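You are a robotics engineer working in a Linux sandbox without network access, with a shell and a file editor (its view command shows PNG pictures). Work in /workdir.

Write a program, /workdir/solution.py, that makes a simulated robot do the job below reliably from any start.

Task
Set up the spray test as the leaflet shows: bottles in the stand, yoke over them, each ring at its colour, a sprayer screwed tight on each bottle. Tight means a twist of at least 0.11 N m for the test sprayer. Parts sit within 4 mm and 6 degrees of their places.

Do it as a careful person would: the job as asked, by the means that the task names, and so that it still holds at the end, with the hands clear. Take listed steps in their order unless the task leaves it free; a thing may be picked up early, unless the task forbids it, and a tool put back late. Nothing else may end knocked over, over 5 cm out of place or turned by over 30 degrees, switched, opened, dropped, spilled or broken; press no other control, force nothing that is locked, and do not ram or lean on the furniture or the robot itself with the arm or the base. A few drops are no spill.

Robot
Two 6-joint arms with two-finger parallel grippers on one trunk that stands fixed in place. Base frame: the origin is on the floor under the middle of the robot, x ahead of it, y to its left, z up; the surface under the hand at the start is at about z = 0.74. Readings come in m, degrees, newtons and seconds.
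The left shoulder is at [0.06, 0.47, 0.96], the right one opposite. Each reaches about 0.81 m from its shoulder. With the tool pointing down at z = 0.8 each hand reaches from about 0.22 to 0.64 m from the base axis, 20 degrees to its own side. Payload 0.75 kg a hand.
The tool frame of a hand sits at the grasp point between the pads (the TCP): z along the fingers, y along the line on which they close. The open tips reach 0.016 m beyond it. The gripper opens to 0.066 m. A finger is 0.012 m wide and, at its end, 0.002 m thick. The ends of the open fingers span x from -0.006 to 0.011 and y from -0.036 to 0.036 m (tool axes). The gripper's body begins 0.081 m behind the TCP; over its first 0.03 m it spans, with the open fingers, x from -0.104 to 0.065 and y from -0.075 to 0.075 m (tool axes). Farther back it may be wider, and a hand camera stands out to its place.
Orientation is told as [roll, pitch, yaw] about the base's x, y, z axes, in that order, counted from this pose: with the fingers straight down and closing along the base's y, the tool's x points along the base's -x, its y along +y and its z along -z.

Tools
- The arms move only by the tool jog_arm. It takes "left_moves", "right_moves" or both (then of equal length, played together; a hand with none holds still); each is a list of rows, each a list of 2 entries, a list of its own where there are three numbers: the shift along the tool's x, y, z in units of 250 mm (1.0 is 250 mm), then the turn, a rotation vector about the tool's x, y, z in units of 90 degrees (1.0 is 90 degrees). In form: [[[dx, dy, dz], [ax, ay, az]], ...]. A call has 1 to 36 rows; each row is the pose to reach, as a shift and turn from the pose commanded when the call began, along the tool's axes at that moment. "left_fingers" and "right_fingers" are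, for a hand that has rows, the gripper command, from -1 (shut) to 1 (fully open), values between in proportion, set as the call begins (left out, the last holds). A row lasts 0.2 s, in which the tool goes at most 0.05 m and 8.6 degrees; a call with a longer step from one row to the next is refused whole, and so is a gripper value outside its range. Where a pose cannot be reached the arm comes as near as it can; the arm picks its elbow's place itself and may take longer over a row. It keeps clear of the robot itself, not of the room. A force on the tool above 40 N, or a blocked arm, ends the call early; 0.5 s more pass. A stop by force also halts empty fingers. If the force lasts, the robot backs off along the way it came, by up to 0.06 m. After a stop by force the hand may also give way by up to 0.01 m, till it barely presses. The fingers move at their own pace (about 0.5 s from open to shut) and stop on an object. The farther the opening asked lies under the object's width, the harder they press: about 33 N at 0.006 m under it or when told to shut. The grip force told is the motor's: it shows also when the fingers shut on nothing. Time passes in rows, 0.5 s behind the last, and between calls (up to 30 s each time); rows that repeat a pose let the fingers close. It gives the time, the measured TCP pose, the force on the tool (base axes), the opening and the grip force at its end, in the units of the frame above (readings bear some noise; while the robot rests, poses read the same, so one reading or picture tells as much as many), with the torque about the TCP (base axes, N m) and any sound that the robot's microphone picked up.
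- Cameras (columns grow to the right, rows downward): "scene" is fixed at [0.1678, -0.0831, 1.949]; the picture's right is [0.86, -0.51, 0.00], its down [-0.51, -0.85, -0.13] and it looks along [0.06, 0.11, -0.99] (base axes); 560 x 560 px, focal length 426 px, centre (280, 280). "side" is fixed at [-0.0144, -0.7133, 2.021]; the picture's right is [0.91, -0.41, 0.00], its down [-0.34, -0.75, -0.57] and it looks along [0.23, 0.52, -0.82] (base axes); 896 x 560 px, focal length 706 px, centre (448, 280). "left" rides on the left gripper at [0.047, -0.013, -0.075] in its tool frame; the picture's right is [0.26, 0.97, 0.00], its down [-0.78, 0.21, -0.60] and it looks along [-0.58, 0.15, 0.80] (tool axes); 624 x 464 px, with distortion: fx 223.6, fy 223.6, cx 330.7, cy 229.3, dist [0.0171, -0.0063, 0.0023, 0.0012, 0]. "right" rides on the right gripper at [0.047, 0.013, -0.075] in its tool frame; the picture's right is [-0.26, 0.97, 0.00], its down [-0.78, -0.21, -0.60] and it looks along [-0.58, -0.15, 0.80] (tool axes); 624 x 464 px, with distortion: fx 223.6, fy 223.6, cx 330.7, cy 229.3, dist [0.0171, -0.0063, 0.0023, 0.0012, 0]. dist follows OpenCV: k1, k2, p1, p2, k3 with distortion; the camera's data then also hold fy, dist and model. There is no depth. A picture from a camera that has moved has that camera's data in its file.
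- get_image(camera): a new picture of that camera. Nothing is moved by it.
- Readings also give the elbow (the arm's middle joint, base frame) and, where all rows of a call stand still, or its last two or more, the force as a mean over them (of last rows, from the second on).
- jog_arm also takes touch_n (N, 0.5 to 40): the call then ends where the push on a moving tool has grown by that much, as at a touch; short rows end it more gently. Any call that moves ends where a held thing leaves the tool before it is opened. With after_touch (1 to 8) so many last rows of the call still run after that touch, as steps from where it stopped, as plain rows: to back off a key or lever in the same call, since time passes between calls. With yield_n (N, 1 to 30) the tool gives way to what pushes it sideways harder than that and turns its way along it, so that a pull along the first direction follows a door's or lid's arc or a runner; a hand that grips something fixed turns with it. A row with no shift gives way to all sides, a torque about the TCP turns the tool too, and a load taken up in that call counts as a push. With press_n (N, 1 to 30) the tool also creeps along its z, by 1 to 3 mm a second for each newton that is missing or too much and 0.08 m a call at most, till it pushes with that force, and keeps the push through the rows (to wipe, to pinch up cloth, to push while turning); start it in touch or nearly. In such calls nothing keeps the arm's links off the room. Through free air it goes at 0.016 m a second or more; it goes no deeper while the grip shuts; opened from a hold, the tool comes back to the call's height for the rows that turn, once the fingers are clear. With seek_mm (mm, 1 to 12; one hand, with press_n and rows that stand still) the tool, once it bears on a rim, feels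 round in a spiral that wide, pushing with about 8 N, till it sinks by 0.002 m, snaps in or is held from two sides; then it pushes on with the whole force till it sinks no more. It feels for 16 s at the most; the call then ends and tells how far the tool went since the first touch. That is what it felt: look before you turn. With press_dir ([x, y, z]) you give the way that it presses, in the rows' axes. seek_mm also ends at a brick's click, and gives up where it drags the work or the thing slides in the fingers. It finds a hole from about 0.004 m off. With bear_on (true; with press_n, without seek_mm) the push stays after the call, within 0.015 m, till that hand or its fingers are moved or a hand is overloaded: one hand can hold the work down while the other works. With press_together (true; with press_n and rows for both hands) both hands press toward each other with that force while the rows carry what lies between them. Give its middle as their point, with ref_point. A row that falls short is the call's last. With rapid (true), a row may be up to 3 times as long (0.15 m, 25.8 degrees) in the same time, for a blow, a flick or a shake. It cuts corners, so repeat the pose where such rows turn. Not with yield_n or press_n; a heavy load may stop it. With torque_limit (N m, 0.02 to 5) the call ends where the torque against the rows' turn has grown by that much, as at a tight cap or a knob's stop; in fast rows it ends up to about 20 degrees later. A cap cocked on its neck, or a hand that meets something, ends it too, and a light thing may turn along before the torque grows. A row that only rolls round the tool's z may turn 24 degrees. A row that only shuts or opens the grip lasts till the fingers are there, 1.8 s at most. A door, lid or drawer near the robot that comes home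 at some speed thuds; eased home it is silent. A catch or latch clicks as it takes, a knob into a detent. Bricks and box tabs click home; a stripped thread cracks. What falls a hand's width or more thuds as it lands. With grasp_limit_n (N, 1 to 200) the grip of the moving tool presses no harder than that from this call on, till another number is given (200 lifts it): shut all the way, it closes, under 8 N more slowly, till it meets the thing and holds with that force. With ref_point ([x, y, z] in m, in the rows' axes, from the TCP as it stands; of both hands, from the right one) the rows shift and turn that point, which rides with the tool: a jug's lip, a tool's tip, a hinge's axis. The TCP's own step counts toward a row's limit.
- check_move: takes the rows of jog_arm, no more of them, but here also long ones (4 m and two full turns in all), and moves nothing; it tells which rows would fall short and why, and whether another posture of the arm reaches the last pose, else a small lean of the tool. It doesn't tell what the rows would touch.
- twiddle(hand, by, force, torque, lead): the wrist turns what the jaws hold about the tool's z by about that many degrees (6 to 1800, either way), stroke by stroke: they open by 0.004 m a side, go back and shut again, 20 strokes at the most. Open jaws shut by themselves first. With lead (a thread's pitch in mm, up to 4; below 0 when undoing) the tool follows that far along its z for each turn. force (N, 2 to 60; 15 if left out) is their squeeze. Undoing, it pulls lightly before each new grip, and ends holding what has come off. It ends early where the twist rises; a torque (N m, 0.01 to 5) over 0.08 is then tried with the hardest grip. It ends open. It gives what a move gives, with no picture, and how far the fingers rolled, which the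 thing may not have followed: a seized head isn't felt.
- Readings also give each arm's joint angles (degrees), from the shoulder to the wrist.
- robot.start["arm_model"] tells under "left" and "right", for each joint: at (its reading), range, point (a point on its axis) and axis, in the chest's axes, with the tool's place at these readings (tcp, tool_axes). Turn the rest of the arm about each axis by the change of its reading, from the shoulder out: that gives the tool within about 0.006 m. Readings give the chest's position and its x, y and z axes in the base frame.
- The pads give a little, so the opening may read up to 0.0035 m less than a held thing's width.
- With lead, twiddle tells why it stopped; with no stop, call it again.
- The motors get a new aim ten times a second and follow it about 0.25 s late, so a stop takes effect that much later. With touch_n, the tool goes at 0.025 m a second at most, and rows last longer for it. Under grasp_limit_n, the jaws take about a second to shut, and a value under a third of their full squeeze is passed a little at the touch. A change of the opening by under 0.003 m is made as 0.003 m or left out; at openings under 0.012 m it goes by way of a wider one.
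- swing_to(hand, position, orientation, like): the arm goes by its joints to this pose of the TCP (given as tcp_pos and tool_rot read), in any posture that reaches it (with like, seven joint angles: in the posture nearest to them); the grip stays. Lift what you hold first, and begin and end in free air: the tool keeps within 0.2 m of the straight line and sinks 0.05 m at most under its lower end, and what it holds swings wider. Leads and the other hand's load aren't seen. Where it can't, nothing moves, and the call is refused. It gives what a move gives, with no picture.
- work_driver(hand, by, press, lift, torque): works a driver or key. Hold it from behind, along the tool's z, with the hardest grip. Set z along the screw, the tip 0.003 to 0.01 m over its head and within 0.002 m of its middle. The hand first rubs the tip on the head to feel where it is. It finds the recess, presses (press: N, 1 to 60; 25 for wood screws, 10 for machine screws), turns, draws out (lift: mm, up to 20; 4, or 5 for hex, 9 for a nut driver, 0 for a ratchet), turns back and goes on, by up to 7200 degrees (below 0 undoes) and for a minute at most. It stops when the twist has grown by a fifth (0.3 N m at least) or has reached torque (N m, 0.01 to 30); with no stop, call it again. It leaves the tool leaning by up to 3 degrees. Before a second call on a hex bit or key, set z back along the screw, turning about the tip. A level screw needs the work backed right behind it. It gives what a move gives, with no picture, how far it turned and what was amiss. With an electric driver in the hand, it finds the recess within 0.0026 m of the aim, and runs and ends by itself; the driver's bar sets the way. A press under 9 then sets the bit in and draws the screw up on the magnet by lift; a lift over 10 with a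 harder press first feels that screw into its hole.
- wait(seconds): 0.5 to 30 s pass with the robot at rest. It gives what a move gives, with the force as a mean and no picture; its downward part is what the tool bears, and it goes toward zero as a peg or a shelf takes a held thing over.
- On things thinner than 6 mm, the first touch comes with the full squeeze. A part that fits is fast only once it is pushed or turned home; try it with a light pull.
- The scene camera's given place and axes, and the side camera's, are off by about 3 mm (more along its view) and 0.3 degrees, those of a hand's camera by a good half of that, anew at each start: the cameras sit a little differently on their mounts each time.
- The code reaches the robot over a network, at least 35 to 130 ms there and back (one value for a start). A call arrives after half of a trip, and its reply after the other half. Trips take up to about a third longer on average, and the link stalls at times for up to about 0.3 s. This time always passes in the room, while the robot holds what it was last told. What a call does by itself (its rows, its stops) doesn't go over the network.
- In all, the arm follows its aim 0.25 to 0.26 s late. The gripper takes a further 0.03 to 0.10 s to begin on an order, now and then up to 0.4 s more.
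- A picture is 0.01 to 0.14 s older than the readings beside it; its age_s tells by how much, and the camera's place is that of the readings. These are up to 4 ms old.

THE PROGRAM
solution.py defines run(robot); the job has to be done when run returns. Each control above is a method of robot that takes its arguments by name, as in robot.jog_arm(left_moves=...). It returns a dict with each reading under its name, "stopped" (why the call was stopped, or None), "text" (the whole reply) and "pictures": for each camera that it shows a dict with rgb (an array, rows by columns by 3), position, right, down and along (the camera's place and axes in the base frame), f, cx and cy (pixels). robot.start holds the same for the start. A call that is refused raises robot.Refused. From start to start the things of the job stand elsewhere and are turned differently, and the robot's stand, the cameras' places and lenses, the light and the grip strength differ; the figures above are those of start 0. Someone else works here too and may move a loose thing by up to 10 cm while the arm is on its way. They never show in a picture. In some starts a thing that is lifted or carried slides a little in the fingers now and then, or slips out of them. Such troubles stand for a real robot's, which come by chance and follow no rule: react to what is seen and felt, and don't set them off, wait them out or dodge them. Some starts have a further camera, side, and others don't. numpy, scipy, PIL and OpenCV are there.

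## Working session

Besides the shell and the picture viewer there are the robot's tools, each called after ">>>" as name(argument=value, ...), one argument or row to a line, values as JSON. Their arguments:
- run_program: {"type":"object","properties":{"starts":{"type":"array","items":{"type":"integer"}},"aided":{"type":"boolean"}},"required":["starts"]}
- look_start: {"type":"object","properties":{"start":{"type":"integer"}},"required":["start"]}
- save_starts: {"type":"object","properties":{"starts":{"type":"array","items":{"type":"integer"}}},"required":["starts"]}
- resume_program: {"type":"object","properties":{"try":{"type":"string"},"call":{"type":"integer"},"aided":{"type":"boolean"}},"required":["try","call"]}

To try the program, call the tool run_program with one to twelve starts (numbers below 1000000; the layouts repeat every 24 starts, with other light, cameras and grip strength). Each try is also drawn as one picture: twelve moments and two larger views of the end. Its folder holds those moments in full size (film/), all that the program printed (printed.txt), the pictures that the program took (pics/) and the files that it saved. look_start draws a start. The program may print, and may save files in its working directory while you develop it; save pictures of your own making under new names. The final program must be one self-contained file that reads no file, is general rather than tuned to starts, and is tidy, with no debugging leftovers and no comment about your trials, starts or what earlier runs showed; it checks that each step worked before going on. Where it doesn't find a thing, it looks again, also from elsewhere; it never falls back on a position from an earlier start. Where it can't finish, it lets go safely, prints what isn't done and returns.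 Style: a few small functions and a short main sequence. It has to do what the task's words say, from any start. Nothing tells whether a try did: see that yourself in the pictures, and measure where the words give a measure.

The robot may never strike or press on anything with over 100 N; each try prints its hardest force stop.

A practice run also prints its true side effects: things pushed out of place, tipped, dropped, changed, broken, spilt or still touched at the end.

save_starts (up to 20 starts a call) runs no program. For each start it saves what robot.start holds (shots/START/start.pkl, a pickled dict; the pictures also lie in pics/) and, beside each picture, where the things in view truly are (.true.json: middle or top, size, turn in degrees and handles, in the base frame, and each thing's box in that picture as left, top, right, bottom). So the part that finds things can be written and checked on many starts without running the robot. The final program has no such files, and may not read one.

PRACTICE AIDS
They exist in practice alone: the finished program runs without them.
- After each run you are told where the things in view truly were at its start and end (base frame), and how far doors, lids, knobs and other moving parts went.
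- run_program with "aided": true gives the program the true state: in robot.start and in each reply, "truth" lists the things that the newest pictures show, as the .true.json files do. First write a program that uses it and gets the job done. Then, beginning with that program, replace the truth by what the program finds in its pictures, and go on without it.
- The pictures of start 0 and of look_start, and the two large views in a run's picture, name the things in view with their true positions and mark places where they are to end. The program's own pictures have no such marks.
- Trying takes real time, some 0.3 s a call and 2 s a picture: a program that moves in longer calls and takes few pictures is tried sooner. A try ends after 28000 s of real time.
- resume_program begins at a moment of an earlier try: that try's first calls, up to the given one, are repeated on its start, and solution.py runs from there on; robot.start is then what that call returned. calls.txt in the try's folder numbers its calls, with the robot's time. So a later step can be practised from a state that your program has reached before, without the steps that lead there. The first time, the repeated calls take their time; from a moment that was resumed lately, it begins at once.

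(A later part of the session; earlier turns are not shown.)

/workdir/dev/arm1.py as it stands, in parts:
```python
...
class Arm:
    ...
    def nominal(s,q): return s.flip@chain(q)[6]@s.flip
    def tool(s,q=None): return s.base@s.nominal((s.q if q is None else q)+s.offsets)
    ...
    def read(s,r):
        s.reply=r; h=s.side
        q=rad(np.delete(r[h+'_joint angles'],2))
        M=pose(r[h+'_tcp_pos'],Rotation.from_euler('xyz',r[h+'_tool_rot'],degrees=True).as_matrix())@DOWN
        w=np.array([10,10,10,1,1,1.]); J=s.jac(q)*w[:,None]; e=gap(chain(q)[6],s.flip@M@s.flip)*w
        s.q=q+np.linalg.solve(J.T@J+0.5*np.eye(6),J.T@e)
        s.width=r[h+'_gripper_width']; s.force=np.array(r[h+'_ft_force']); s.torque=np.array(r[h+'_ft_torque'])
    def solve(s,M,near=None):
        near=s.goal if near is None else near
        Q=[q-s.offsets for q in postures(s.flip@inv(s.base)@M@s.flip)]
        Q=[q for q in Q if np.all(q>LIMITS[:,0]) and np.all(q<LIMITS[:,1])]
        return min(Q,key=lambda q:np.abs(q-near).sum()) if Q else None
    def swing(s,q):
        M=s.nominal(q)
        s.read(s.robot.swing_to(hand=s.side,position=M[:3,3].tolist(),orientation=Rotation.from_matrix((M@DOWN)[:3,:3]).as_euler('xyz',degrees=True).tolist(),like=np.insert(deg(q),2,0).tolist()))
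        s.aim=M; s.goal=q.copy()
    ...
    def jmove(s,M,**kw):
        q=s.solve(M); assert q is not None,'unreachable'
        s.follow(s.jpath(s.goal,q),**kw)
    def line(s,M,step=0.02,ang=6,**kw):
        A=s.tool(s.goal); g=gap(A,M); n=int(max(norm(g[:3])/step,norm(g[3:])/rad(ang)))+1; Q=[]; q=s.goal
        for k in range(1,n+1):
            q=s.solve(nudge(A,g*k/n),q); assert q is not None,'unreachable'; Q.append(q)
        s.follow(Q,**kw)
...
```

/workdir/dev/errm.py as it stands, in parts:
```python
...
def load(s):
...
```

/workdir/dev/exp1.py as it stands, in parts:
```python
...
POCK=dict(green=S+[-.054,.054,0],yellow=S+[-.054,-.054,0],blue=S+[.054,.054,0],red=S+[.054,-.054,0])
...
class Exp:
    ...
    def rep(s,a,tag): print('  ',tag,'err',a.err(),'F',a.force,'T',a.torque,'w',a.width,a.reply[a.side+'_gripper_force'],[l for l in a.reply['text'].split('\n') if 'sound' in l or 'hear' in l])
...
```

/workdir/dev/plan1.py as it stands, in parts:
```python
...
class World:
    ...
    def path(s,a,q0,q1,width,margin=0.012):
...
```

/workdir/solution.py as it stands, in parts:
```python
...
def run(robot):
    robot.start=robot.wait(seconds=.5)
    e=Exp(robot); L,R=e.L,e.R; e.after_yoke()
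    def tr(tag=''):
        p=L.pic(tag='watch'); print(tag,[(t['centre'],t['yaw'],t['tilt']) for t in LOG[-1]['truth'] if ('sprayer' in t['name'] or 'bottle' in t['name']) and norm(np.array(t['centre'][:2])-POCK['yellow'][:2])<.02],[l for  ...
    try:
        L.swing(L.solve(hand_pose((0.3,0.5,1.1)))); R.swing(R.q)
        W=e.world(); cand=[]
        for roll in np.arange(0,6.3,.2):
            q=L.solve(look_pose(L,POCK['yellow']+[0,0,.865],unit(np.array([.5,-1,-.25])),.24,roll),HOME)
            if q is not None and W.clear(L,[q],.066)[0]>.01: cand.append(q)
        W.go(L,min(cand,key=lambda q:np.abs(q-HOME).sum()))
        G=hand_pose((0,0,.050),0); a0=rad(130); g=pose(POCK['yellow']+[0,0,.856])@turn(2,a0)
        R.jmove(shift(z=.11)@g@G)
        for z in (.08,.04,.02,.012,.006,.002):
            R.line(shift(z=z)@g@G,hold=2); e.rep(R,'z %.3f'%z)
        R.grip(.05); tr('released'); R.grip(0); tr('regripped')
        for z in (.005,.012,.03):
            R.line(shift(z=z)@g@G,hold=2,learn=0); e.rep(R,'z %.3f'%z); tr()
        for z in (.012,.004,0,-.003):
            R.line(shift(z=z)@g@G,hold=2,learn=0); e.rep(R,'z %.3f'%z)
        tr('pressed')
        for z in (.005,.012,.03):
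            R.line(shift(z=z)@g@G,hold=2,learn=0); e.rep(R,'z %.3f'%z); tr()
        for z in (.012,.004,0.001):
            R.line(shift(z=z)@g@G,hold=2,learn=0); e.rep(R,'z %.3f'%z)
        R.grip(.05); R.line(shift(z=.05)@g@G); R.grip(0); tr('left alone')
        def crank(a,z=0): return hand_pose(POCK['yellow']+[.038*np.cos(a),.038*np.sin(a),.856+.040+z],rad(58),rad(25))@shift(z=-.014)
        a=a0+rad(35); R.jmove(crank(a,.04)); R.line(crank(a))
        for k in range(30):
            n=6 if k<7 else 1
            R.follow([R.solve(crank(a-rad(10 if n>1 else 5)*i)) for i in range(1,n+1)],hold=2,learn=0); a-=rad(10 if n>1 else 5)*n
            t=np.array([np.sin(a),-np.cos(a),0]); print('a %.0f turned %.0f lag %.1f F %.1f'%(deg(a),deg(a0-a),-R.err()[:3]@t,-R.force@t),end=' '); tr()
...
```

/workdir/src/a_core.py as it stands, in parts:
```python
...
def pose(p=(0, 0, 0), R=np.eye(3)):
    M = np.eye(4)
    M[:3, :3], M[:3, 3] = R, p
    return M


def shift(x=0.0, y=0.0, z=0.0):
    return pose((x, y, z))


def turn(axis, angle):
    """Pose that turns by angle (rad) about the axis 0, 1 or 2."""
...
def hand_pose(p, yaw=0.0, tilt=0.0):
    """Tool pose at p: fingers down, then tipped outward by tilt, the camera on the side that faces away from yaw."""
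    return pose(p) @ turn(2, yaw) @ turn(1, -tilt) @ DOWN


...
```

```bash
cd /workdir; cat runs/016_start9/printed.txt | cut -c1-170| head -30; tail -2 runs/016_start9/calls.txt
```

```text
   z 0.080 err [-0.84 -0.34  0.83  0.19 -0.03  0.  ] F [4.3 7.1 1.7] T [-0.09  0.08  0.01] w 0.0 16.9 []
   z 0.040 err [-0.29  0.2  -1.21 -0.31  0.22  0.01] F [0.8 1.3 1.3] T [-0.1   0.05 -0.03] w 0.0 16.9 []
   z 0.020 err [-0.3   0.56  0.05  0.14 -0.1   0.13] F [0.1 1.8 1.7] T [-0.1   0.05  0.01] w 0.0 17.2 []
   z 0.012 err [ 0.42  0.44  0.04  0.18 -0.08  0.02] F [0.4 0.2 1.4] T [-0.08  0.05  0.01] w 0.0 17.9 []
   z 0.006 err [-0.18 -0.49 -1.1  -0.23  0.15 -0.02] F [-1.  -1.   0.7] T [0.02 0.02 0.02] w 0.0 17.7 []
   z 0.002 err [-0.22 -0.51  0.29 -0.13  0.1  -0.01] F [1.9 2.1 1.2] T [-0.07  0.03  0.04] w 0.0 17.5 []
released [] ['stops so far: 1, the hardest at 70 N']
regripped [] ['stops so far: 1, the hardest at 70 N']
   z 0.005 err [ 0.21  0.72  0.38  0.09 -0.08 -0.04] F [ 0.4  0.8 -2.5] T [ 0.12 -0.04  0.03] w 0.0 18.6 []
 [] ['stops so far: 1, the hardest at 70 N']
   z 0.012 err [ 0.54  1.25  1.05  0.16 -0.16  0.01] F [ 2.  2. -1.] T [ 0.06 -0.05 -0.01] w 0.0 18.4 []
 [] ['stops so far: 1, the hardest at 70 N']
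   z 0.030 err [ 0.51  0.89  0.24  0.14 -0.12 -0.06] F [ 0.2  0.2 -1.5] T [ 0.08 -0.01  0.01] w 0.0 17.7 []
 [] ['stops so far: 1, the hardest at 70 N']
   z 0.012 err [-0.65 -0.27  0.07  0.22 -0.1  -0.02] F [-0.3 -0.2  1.5] T [-0.09  0.04  0.02] w 0.0 18.3 []
   z 0.004 err [-0.4  -0.29  0.46  0.23 -0.11 -0.01] F [0.2 1.2 1.7] T [-0.05 -0.01 -0.02] w 0.0 18.2 []
   z 0.000 err [ 0.08  0.38  0.68  0.04 -0.01  0.  ] F [-2.9 -5.3  0.2] T [-0.04 -0.01  0.02] w 0.0 18.0 []
   z -0.003 err [ 0.16  0.57 -0.01  0.03 -0.    0.01] F [0.7 0.8 1.2] T [-0.09  0.06  0.  ] w 0.0 18.0 []
pressed [] ['stops so far: 1, the hardest at 70 N']
   z 0.005 err [ 0.52  0.83  0.36  0.1  -0.08 -0.02] F [ 0.2  0.5 -2.7] T [ 0.08 -0.02  0.  ] w 0.0 18.3 []
 [] ['stops so far: 1, the hardest at 70 N']
   z 0.012 err [ 0.34  0.54  1.65  0.13 -0.11  0.03] F [-1.   0.9 -1.7] T [ 0.09 -0.02  0.02] w 0.0 17.8 []
 [] ['stops so far: 1, the hardest at 70 N']
   z 0.030 err [ 0.64  0.56  2.64  0.28 -0.2  -0.08] F [-0.7 -1.1 -2.3] T [ 0.13 -0.03  0.03] w 0.0 18.4 []
 [] ['stops so far: 1, the hardest at 70 N']
   z 0.012 err [ 0.02  0.23  0.54  0.39 -0.27 -0.06] F [-0.6  1.2  0.8] T [-0.06  0.03  0.02] w 0.0 17.7 []
   z 0.004 err [-0.02  0.19  1.14  0.39 -0.27 -0.04] F [-0.4  1.4  2.2] T [-0.09  0.07  0.01] w 0.0 18.5 []
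   z 0.001 err [ 0.59  1.48  2.06  0.05 -0.01 -0.01] F [-1.9 -3.  -0.3] T [0.   0.01 0.02] w 0.0 18.3 []
left alone [] ['stops so far: 1, the hardest at 70 N']
a 105 turned 25 lag -0.7 F 2.1  [] ['stops so far: 1, the hardest at 70 N']
342 444.8 s jog_arm
343 444.9 s get_image
```

```bash
cd /workdir; sed -n 232,252p runs/016_start9/calls.txt; ls runs/016_start9/film; cat > /tmp/a.py <<'E'
import sys; sys.path.insert(0,'/workdir/dev')
from plan1 import *
L=pickle.load(open('/workdir/runs/016_start9/log.pkl','rb'))
for e in L[:5]:
    if e['kind']=='jog': print(e['h'],deg(e['goal']).round(0),deg(e['q']).round(0), e['r']['right_tcp_pos'],e['r']['right_gripper_width'],e['r']['stopped'],e['r']['text'].split('\n')[19:])
E
python /tmp/a.py
```

```text
232 342.7 s get_image
233 343.7 s jog_arm
234 346.0 s jog_arm
235 347.4 s jog_arm
236 348.6 s jog_arm
237 348.7 s get_image
238 350.1 s jog_arm
239 352.1 s jog_arm
240 353.2 s wait
241 354.0 s swing_to
242 354.8 s swing_to
243 359.2 s jog_arm
244 361.8 s jog_arm
245 363.2 s jog_arm
246 364.8 s jog_arm
247 366.0 s jog_arm
248 367.2 s jog_arm
249 368.4 s jog_arm
250 369.6 s jog_arm
251 370.8 s jog_arm
252 370.9 s get_image
00_178s.png
01_191s.png
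02_213s.png
03_232s.png
04_261s.png
05_276s.png
06_307s.png
07_324s.png
08_362s.png
09_381s.png
10_423s.png
11_445s.png
left [ 57.   1. 142.  -8. -22. -11.] [ 56.   1. 142.  -9. -22. -10.] [0.4182, -0.305, 1.0851] 0.0 None ['chest axes: [[1.0, 0.0, 0.0], [0.0, 1.0, 0.0], [0.0, 0.0, 1.0]]', 'stops so far: 1, the hardest at 70 N']
right [ 58.  36.  44.   2.  98. -70.] [ 58.  36.  45.   2.  98. -70.] [0.3322, -0.0218, 1.0199] 0.0 None ['chest axes: [[1.0, 0.0, 0.0], [0.0, 1.0, 0.0], [0.0, 0.0, 1.0]]', 'stops so far: 1, the hardest at 70 N']
right [ 58.  35.  52.   2.  92. -70.] [ 58.  35.  52.   2.  91. -70.] [0.3319, -0.021, 0.99] 0.0 None ["right joints allow a turn about the tool's z of: [240.0, -100.0]", 'chest position: [-0.0002, 0.0001, 0.9599]', 'chest axes: [[1.0, 0.0, 0.0], [0.0, 1.0, 0.0], [0.0, 0.0, 1.0]]', 'stops so far: 1, the hardest at 70 N']
right [ 58.  35.  59.   2.  84. -70.] [ 58.  36.  59.   2.  85. -70.] [0.3326, -0.0202, 0.9479] 0.0 None ["right joints allow a turn about the tool's z of: [240.0, -100.0]", 'chest position: [-0.0002, 0.0001, 0.9599]', 'chest axes: [[1.0, 0.0, 0.0], [0.0, 1.0, 0.0], [0.0, 0.0, 1.0]]', 'stops so far: 1, the hardest at 70 N']
right [ 58.  36.  62.   2.  81. -70.] [ 58.  36.  62.   2.  81. -70.] [0.3327, -0.0197, 0.9292] 0.0 None ["right joints allow a turn about the tool's z of: [240.0, -100.0]", 'chest position: [-0.0002, 0.0001, 0.9599]', 'chest axes: [[1.0, 0.0, 0.0], [0.0, 1.0, 0.0], [0.0, 0.0, 1.0]]', 'stops so far: 1, the hardest at 70 N']
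```

View /workdir/runs/016_start9/film.png

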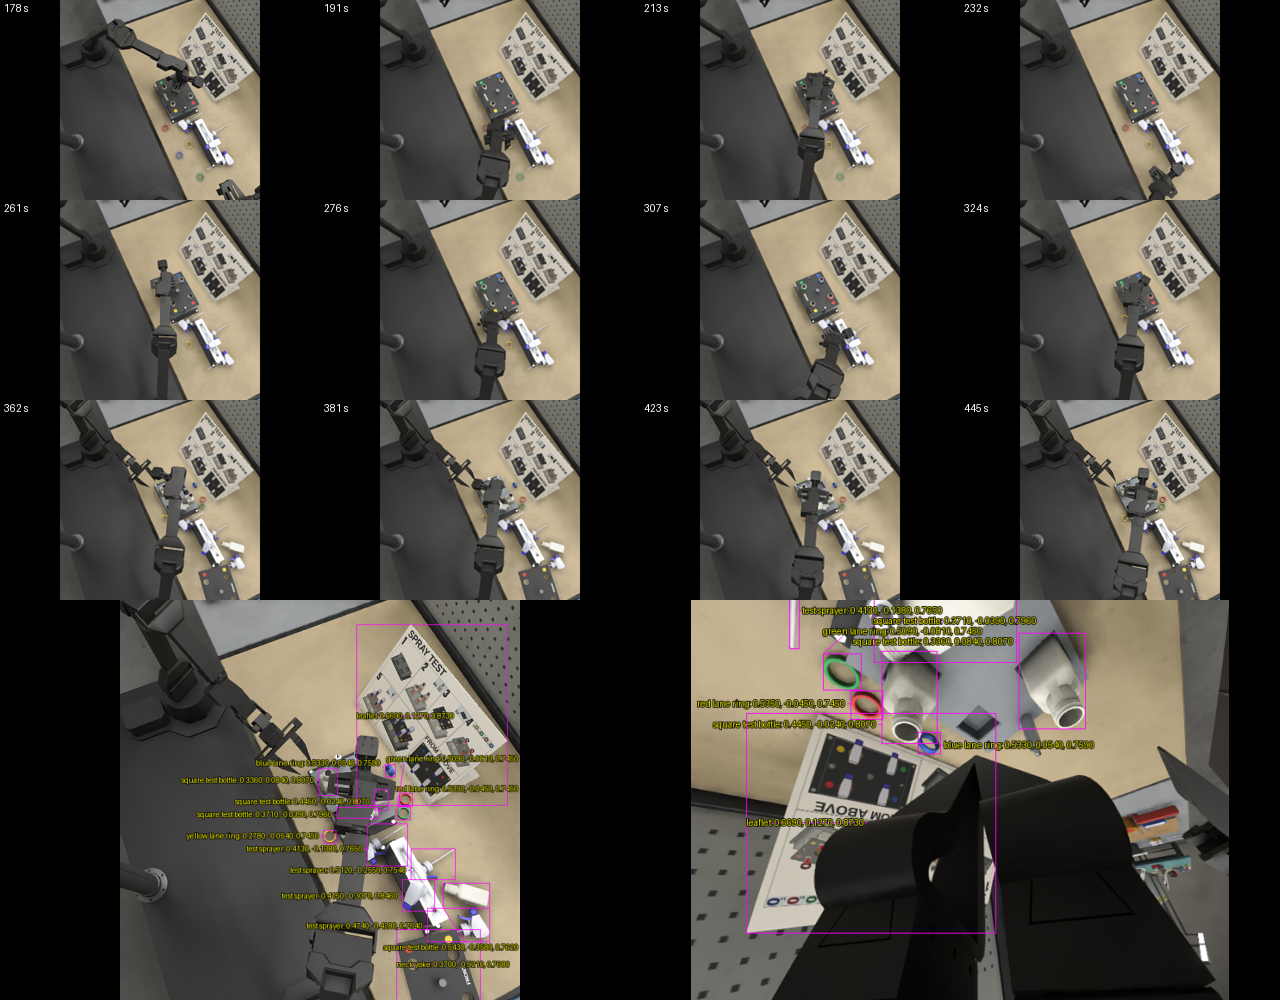

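```bash
cd /workdir; paste runs/013_start9/calls.txt runs/016_start9/calls.txt runs/014_start9/calls.txt| awk '{print $1,$2,$4,"|",$6,$8,"|",$10,$12, $6-$2}' | sed -n '120,135p;200,240p'; ls runs/016_start9 runs/016_start9/pics | head -20
```

```text
120 169.1 jog_arm | 169.1 jog_arm | 169.1 jog_arm 0
121 170.7 jog_arm | 170.7 jog_arm | 170.7 jog_arm 0
122 172.1 jog_arm | 172.1 jog_arm | 172.1 jog_arm 0
123 173.7 jog_arm | 173.7 jog_arm | 173.7 jog_arm 0
124 175.1 jog_arm | 175.1 jog_arm | 175.1 jog_arm 0
125 176.3 jog_arm | 176.3 jog_arm | 176.3 jog_arm 0
126 177.7 jog_arm | 177.7 jog_arm | 177.7 jog_arm 0
127 182.5 jog_arm | 182.5 jog_arm | 182.5 jog_arm 0
128 183.6 wait | 183.6 wait | 183.6 wait 0
129 184.4 swing_to | 184.4 swing_to | 184.4 swing_to 0
130 185.3 swing_to | 185.3 swing_to | 185.3 swing_to 0
131 186.8 jog_arm | 186.8 jog_arm | 186.8 jog_arm 0
132 191.0 jog_arm | 191.0 jog_arm | 191.0 jog_arm 0
133 191.1 get_image | 191.1 get_image | 191.1 get_image 0
134 192.3 jog_arm | 192.3 jog_arm | 192.3 jog_arm 0
135 193.9 jog_arm | 193.9 jog_arm | 193.9 jog_arm 0
200 292.5 jog_arm | 292.8 jog_arm | 292.8 jog_arm 0.3
201 293.7 jog_arm | 294.0 jog_arm | 294.0 jog_arm 0.3
202 294.9 jog_arm | 295.2 jog_arm | 295.2 jog_arm 0.3
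203 296.4 jog_arm | 296.6 jog_arm | 296.6 jog_arm 0.2
204 296.4 get_image | 296.7 get_image | 296.7 get_image 0.3
205 298.2 jog_arm | 298.5 jog_arm | 298.5 jog_arm 0.3
206 302.4 jog_arm | 302.7 jog_arm | 302.7 jog_arm 0.3
207 302.5 get_image | 302.8 get_image | 302.8 get_image 0.3
208 303.7 jog_arm | 304.0 jog_arm | 304.0 jog_arm 0.3
209 305.3 jog_arm | 305.6 jog_arm | 305.6 jog_arm 0.3
210 306.7 jog_arm | 307.0 jog_arm | 307.2 jog_arm 0.3
211 308.1 jog_arm | 308.4 jog_arm | 308.6 jog_arm 0.3
212 308.2 get_image | 308.5 get_image | 308.7 get_image 0.3
213 309.6 jog_arm | 309.9 jog_arm | 310.1 jog_arm 0.3
214 312.2 jog_arm | 312.5 jog_arm | 312.7 jog_arm 0.3
215 312.3 get_image | 312.6 get_image | 312.8 get_image 0.3
216 314.3 jog_arm | 315.2 jog_arm | 314.8 jog_arm 0.9
217 315.9 jog_arm | 316.8 jog_arm | 316.4 jog_arm 0.9
218 317.3 jog_arm | 318.2 jog_arm | 317.8 jog_arm 0.9
219 318.7 jog_arm | 319.6 jog_arm | 319.2 jog_arm 0.9
220 320.1 jog_arm | 321.0 jog_arm | 320.6 jog_arm 0.9
221 320.2 get_image | 321.1 get_image | 320.7 get_image 0.9
222 322.0 jog_arm | 322.7 jog_arm | 322.3 jog_arm 0.7
223 323.6 jog_arm | 324.3 jog_arm | 323.9 jog_arm 0.7
224 325.2 jog_arm | 325.9 jog_arm | 325.6 jog_arm 0.7
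225 326.4 jog_arm | 327.1 jog_arm | 326.8 jog_arm 0.7
226 327.6 jog_arm | 328.5 jog_arm | 328.0 jog_arm 0.9
227 329.2 jog_arm | 330.6 jog_arm | 329.6 jog_arm 1.4
228 329.3 get_image | 330.7 get_image | 329.7 get_image 1.4
229 334.1 jog_arm | 335.6 jog_arm | 334.6 jog_arm 1.5
230 335.3 jog_arm | 336.8 jog_arm | 335.7 jog_arm 1.5
231 341.2 jog_arm | 342.6 jog_arm | 341.6 jog_arm 1.4
232 341.3 get_image | 342.7 get_image | 341.7 get_image 1.4
233 342.5 jog_arm | 343.7 jog_arm | 342.9 jog_arm 1.2
234 344.3 jog_arm | 346.0 jog_arm | 344.7 jog_arm 1.7
235 345.7 jog_arm | 347.4 jog_arm | 346.1 jog_arm 1.7
236 346.9 jog_arm | 348.6 jog_arm | 347.3 jog_arm 1.7
237 347.0 get_image | 348.7 get_image | 347.4 get_image 1.7
238 348.4 jog_arm | 350.1 jog_arm | 348.8 jog_arm 1.7
239 350.4 jog_arm | 352.1 jog_arm | 350.8 jog_arm 1.7
240 350.5 get_image | 353.2 wait | 350.9 get_image 2.7
runs/016_start9:
calls.txt
film
film.png
log.pkl
pics
printed.txt
solution.py

runs/016_start9/pics:
294_left.json
294_left.png
296_left.json
296_left.png
298_left.json
298_left.png
300_left.json
300_left.png
302_left.json
302_left.png
```

View /workdir/runs/016_start9/film/07_324s.png

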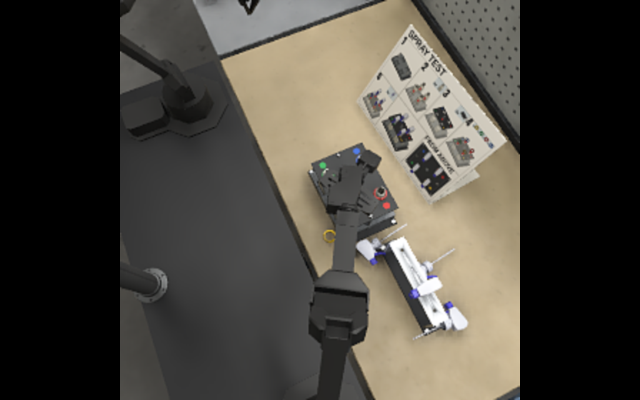

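```bash
cd /workdir; sed -i 's/^    def tr(tag/    assert abs(R.width-.0264)<.002 and abs(R.tool()[2,3]-1.014)<.01,(R.width,R.tool())\n    def tr(tag/' solution.py
```

```text
(no output)
```

>>> resume_program(
  try="013_start9",
  call=240,
  aided=true,
)

```text
start 9: the program crashed; ended at 353 s after 1 calls; force stops 0; side effects: none; picture: runs/017_start9/film.png
truly, at the start (base frame, m): neck yoke middle [0.445, 0.327, 0.76], turned -96.0 degrees; square test bottle middle [0.355, 0.538, 0.797], turned -4.0 degrees; blue lane ring middle [0.262, -0.277, 0.745], turned -71.0 degrees; square test bottle middle [0.257, 0.374, 0.797], turned 176.0 degrees; red lane ring middle [0.256, -0.108, 0.745], turned -117.0 degrees; square test bottle middle [0.298, 0.303, 0.797], turned -94.0 degrees; green lane ring middle [0.313, -0.422, 0.745], turned -84.0 degrees; square test bottle middle [0.261, 0.228, 0.797], turned 180.0 degrees; yellow lane ring middle [0.335, -0.247, 0.745], turned -62.0 degrees; test sprayer middle [0.413, -0.138, 0.765], turned -161.0 degrees; test sprayer middle [0.512, -0.255, 0.754], turned 0.0 degrees; test sprayer middle [0.413, -0.303, 0.837], turned -90.0 degrees; test sprayer middle [0.43, -0.395, 0.771], turned 11.0 degrees
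truly, at the end (base frame, m): neck yoke middle [0.37, -0.521, 0.768], turned 78.0 degrees; square test bottle middle [0.336, 0.084, 0.807], turned -90.0 degrees; blue lane ring middle [0.533, 0.054, 0.759], turned -83.0 degrees; square test bottle middle [0.371, -0.039, 0.796], turned -110.0 degrees; red lane ring middle [0.535, -0.045, 0.745], turned -71.0 degrees; square test bottle middle [0.543, -0.358, 0.762], turned -132.0 degrees; green lane ring middle [0.509, -0.081, 0.745], turned -83.0 degrees; square test bottle middle [0.445, -0.024, 0.807], turned 179.0 degrees; yellow lane ring middle [0.278, -0.054, 0.745], turned -140.0 degrees; test sprayer middle [0.413, -0.138, 0.765], turned -161.0 degrees; test sprayer middle [0.512, -0.255, 0.754], turned 0.0 degrees; test sprayer middle [0.415, -0.307, 0.846], turned -65.0 degrees; test sprayer middle [0.474, -0.428, 0.754], turned -147.0 degrees
Traceback (most recent call last):
  File "solution.py", line 6, in run
    assert abs(R.width-.0264)<.002 and abs(R.tool()[2,3]-1.014)<.01,(R.width,R.tool())
           ^^^^^^^^^^^^^^^^^^^^^^^^^^^^^^^^^^^^^^^^^^^^^^^^^^^^^^^^
AssertionError: (0.0, array([[ 0.99, -0.  ,  0.1 ,  0.42],
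       [-0.01, -1.  ,  0.05, -0.31],
       [ 0.1 , -0.05, -0.99,  1.08],
       [ 0.  ,  0.  ,  0.  ,  1.  ]]))
```

```bash
cd /workdir; cat runs/017_start9/printed.txt | cut -c1-170| head -30; tail -2 runs/017_start9/calls.txt
```

```text
Traceback (most recent call last):
  File "solution.py", line 6, in run
    assert abs(R.width-.0264)<.002 and abs(R.tool()[2,3]-1.014)<.01,(R.width,R.tool())
           ^^^^^^^^^^^^^^^^^^^^^^^^^^^^^^^^^^^^^^^^^^^^^^^^^^^^^^^^
AssertionError: (0.0, array([[ 0.99, -0.  ,  0.1 ,  0.42],
       [-0.01, -1.  ,  0.05, -0.31],
       [ 0.1 , -0.05, -0.99,  1.08],
       [ 0.  ,  0.  ,  0.  ,  1.  ]]))
240 352.2 s get_image
241 353.3 s wait
```

```bash
cd /workdir; python - <<'E'
s=open('solution.py').read()
s=s.replace("abs(R.tool()[2,3]-1.014)<.01","abs(R.tool()[2,3]-.906)<.01")
s=s.replace("L.swing(L.solve(hand_pose((0.3,0.5,1.1)))); R.swing(R.q)","L.swing(L.solve(hand_pose((0.3,0.5,1.1)))); J=[x for x in pickle.load(open('/workdir/runs/013_start9/log.pkl','rb')) if x['kind']=='jog'][-1]; R.aim=R.nominal(J['c'])")
s=s.replace("""        R.jmove(shift(z=.11)@g@G)
        for z in (.08,.04,.02,.012,.006,.002):
""","""        g0=pose(POCK['yellow']+[0,0,.856])@turn(2,np.pi)
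        for z in (.003,.008,.02):
            R.line(shift(z=z)@g0@G,hold=2,learn=0); e.rep(R,'z %.3f'%z); tr()
        for z in (.02,.012,.006,.002):
""")
s=s.replace("""        for z in (.012,.004,0,-.003):
            R.line(shift(z=z)@g@G,hold=2,learn=0); e.rep(R,'z %.3f'%z)
        tr('pressed')
        for z in (.005,.012,.03):
            R.line(shift(z=z)@g@G,hold=2,learn=0); e.rep(R,'z %.3f'%z); tr()
""","")
open('solution.py','w').write(s)
E
```

```text
(no output)
```

>>> resume_program(
  try="013_start9",
  call=256,
  aided=true,
)

```text
start 9: the program ran to its end; ended at 428 s after 55 calls; force stops 0; side effects: none; picture: runs/018_start9/film.png
truly, at the start (base frame, m): neck yoke middle [0.445, 0.327, 0.76], turned -96.0 degrees; square test bottle middle [0.355, 0.538, 0.797], turned -4.0 degrees; blue lane ring middle [0.262, -0.277, 0.745], turned -71.0 degrees; square test bottle middle [0.257, 0.374, 0.797], turned 176.0 degrees; red lane ring middle [0.256, -0.108, 0.745], turned -117.0 degrees; square test bottle middle [0.298, 0.303, 0.797], turned -94.0 degrees; green lane ring middle [0.313, -0.422, 0.745], turned -84.0 degrees; square test bottle middle [0.261, 0.228, 0.797], turned 180.0 degrees; yellow lane ring middle [0.335, -0.247, 0.745], turned -62.0 degrees; test sprayer middle [0.413, -0.138, 0.765], turned -161.0 degrees; test sprayer middle [0.512, -0.255, 0.754], turned 0.0 degrees; test sprayer middle [0.413, -0.303, 0.837], turned -90.0 degrees; test sprayer middle [0.43, -0.395, 0.771], turned 11.0 degrees
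truly, at the end (base frame, m): neck yoke middle [0.391, 0.03, 0.853], turned -90.0 degrees; square test bottle middle [0.337, 0.084, 0.807], turned -90.0 degrees; blue lane ring middle [0.444, 0.084, 0.844], turned 80.0 degrees; square test bottle middle [0.443, 0.084, 0.807], turned -180.0 degrees; red lane ring middle [0.444, -0.024, 0.844], turned -174.0 degrees; square test bottle middle [0.336, -0.024, 0.807], turned -92.0 degrees; green lane ring middle [0.337, 0.085, 0.844], turned -20.0 degrees; square test bottle middle [0.444, -0.024, 0.807], turned 179.0 degrees; yellow lane ring middle [0.337, -0.024, 0.844], turned -37.0 degrees; test sprayer middle [0.413, -0.138, 0.765], turned -161.0 degrees; test sprayer middle [0.512, -0.255, 0.754], turned 0.0 degrees; test sprayer middle [0.336, -0.017, 0.837], turned 178.0 degrees; test sprayer middle [0.43, -0.395, 0.771], turned 11.0 degrees; leaflet middle [0.669, 0.127, 0.873], turned -85.0 degrees
1   0.01 -0.05] F [ 1.1  2.2 -0.9] T [-0.15  0.06  0.03] w 0.0264 23.4 []
   z 0.002 err [-0.11 -0.43 -1.2  -0.2   0.01  0.01] F [-0.7 -1.8  0.4] T [ 0.01 -0.08  0.04] w 0.0264 23.2 []
released [([0.336, -0.024, 0.807], -91.0, 0), ([0.331, -0.019, 0.84], -140.0, 0)] []
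regripped [([0.336, -0.024, 0.807], -91.0, 1), ([0.332, -0.018, 0.841], -140.0, 1)] []
   z 0.005 err [ 0.    0.09 -1.3  -0.1   0.03 -0.01] F [ 3.4  5.4 -1. ] T [ 0.24 -0.07  0.  ] w 0.0264 23.1 []
 [([0.336, -0.024, 0.808], -91.0, 1), ([0.332, -0.018, 0.841], -140.0, 1)] []
   z 0.012 err [ 0.36  1.14  0.57 -0.01 -0.05  0.04] F [ 0.3  0.5 -2.8] T [ 0.08  0.02 -0.01] w 0.0267 23.0 []
 [([0.337, -0.023, 0.807], -90.0, 1), ([0.332, -0.018, 0.841], -139.0, 1)] []
   z 0.030 err [-0.28  0.6  -2.15 -0.17  0.28 -0.03] F [ 1.2  0.7 -3.8] T [ 0.07 -0.12 -0.01] w 0.0267 23.3 []
 [([0.336, -0.024, 0.823], -90.0, 1), ([0.331, -0.018, 0.856], -139.0, 1)] []
   z 0.012 err [ 0.53  1.44 -0.25  0.18 -0.03  0.03] F [0.8 2.1 6.2] T [-0.14  0.21  0.02] w 0.0267 22.9 []
   z 0.004 err [ 0.91  1.83  7.32  0.63 -0.42  0.04] F [-0.6  0.9 15.8] T [-0.4   0.36  0.02] w 0.027 23.0 []
   z 0.001 err [ 0.91  1.85 10.19  0.82 -0.52  0.04] F [-0.4 -1.1 18.5] T [-0.36  0.33  0.02] w 0.027 23.4 []
left alone [([0.337, -0.023, 0.807], -90.0, 0), ([0.332, -0.018, 0.84], -140.0, 0)] []
a 105 turned 25 lag 0.9 F 3.5  [([0.337, -0.024, 0.808], -92.0, 2), ([0.339, -0.016, 0.84], 177.0, 2)] []
a 45 turned 85 lag 0.7 F 2.2  [([0.337, -0.025, 0.808], -90.0, 2), ([0.345, -0.026, 0.84], 88.0, 3)] []
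a -15 turned 145 lag 2.0 F 5.2  [([0.336, -0.025, 0.808], -90.0, 2), ([0.34, -0.033, 0.839], 29.0, 2)] []
a -75 turned 205 lag 0.6 F 3.7  [([0.335, -0.025, 0.808], -92.0, 2), ([0.333, -0.033, 0.839], -14.0, 2)] []
a -135 turned 265 lag 0.3 F 2.2  [([0.335, -0.024, 0.808], -92.0, 2), ([0.327, -0.027, 0.838], -62.0, 2)] []
a -195 turned 325 lag 0.6 F 5.4  [([0.336, -0.023, 0.808], -92.0, 2), ([0.33, -0.018, 0.838], -119.0, 2)] []
a -255 turned 385 lag 5.0 F 8.4  [([0.337, -0.023, 0.808], -92.0, 2), ([0.337, -0.015, 0.837], -174.0, 2)] []
a -260 turned 390 lag 5.2 F 8.1  [([0.337, -0.023, 0.808], -92.0, 2), ([0.338, -0.015, 0.837], -179.0, 2)] []
a -265 turned 395 lag 6.2 F 8.1  [([0.337, -0.023, 0.808], -92.0, 2), ([0.338, -0.015, 0.837], 178.0, 2)] []
a -270 turned 400 lag 9.4 F 11.3  [([0.337, -0.023, 0.808], -92.0, 2), ([0.338, -0.015, 0.837], 177.0, 2)] []
end [([0.336, -0.024, 0.807], -92.0, 0), ([0.336, -0.017, 0.837], 178.0, 0)] []
```

```bash
cd /workdir; cat runs/018_start9/printed.txt | cut -c1-170| head -24; tail -2 runs/018_start9/calls.txt
```

```text
   z 0.003 err [ 0.9   0.41  3.47  0.01 -0.15  0.05] F [-0.2 -0.7 -2.6] T [-0.15 -0.02  0.05] w 0.0264 22.5 []
 [([0.336, -0.024, 0.813], -90.0, 1), ([0.329, -0.023, 0.847], -90.0, 1)] []
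   z 0.008 err [ 0.23 -0.55  0.2  -0.23  0.08  0.03] F [ 0.4 -0.8 -4.5] T [ 0.22 -0.23  0.03] w 0.0264 22.5 []
 [([0.335, -0.024, 0.815], -90.0, 1), ([0.328, -0.024, 0.848], -90.0, 1)] []
   z 0.020 err [ 0.47  0.18 -1.12 -0.11  0.05 -0.  ] F [ 1.3  2.7 -2.5] T [-0.09  0.1   0.  ] w 0.0264 23.2 []
 [([0.336, -0.024, 0.825], -90.0, 0), ([0.329, -0.024, 0.859], -90.0, 0)] []
   z 0.020 err [ 0.38 -0.14 -1.12 -0.2  -0.01  0.11] F [-1.  -1.5 -2.7] T [-0.09  0.03 -0.01] w 0.0264 22.9 []
   z 0.012 err [ 0.34 -0.27 -1.98 -0.25  0.02 -0.26] F [1.5 0.3 0.1] T [-0.06  0.    0.04] w 0.0264 22.9 []
   z 0.006 err [ 0.11 -0.28  0.89 -0.1   0.01 -0.05] F [ 1.1  2.2 -0.9] T [-0.15  0.06  0.03] w 0.0264 23.4 []
   z 0.002 err [-0.11 -0.43 -1.2  -0.2   0.01  0.01] F [-0.7 -1.8  0.4] T [ 0.01 -0.08  0.04] w 0.0264 23.2 []
released [([0.336, -0.024, 0.807], -91.0, 0), ([0.331, -0.019, 0.84], -140.0, 0)] []
regripped [([0.336, -0.024, 0.807], -91.0, 1), ([0.332, -0.018, 0.841], -140.0, 1)] []
   z 0.005 err [ 0.    0.09 -1.3  -0.1   0.03 -0.01] F [ 3.4  5.4 -1. ] T [ 0.24 -0.07  0.  ] w 0.0264 23.1 []
 [([0.336, -0.024, 0.808], -91.0, 1), ([0.332, -0.018, 0.841], -140.0, 1)] []
   z 0.012 err [ 0.36  1.14  0.57 -0.01 -0.05  0.04] F [ 0.3  0.5 -2.8] T [ 0.08  0.02 -0.01] w 0.0267 23.0 []
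 [([0.337, -0.023, 0.807], -90.0, 1), ([0.332, -0.018, 0.841], -139.0, 1)] []
   z 0.030 err [-0.28  0.6  -2.15 -0.17  0.28 -0.03] F [ 1.2  0.7 -3.8] T [ 0.07 -0.12 -0.01] w 0.0267 23.3 []
 [([0.336, -0.024, 0.823], -90.0, 1), ([0.331, -0.018, 0.856], -139.0, 1)] []
   z 0.012 err [ 0.53  1.44 -0.25  0.18 -0.03  0.03] F [0.8 2.1 6.2] T [-0.14  0.21  0.02] w 0.0267 22.9 []
   z 0.004 err [ 0.91  1.83  7.32  0.63 -0.42  0.04] F [-0.6  0.9 15.8] T [-0.4   0.36  0.02] w 0.027 23.0 []
   z 0.001 err [ 0.91  1.85 10.19  0.82 -0.52  0.04] F [-0.4 -1.1 18.5] T [-0.36  0.33  0.02] w 0.027 23.4 []
left alone [([0.337, -0.023, 0.807], -90.0, 0), ([0.332, -0.018, 0.84], -140.0, 0)] []
a 105 turned 25 lag 0.9 F 3.5  [([0.337, -0.024, 0.808], -92.0, 2), ([0.339, -0.016, 0.84], 177.0, 2)] []
a 45 turned 85 lag 0.7 F 2.2  [([0.337, -0.025, 0.808], -90.0, 2), ([0.345, -0.026, 0.84], 88.0, 3)] []
310 428.0 s jog_arm
311 428.1 s get_image
```

```bash
cd /workdir; ls; wc -l src/* dev/*
```

```text
dev
pics
runs
shots
solution.py
src
start0
tmp
      0 src/__pycache__
    133 src/a_core.py
      0 dev/__pycache__
     88 dev/arm1.py
     36 dev/bot0.py
     12 dev/cal9.py
     29 dev/errm.py
     45 dev/errm2.py
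     63 dev/exp1.py
     47 dev/geo.py
     42 dev/kin.py
     19 dev/meas.py
      9 dev/mont.py
     75 dev/plan1.py
     83 dev/sfm.py
      7 dev/truth.py
    688 totalwc: src/__pycache__: Is a directory
wc: dev/__pycache__: Is a directory
```

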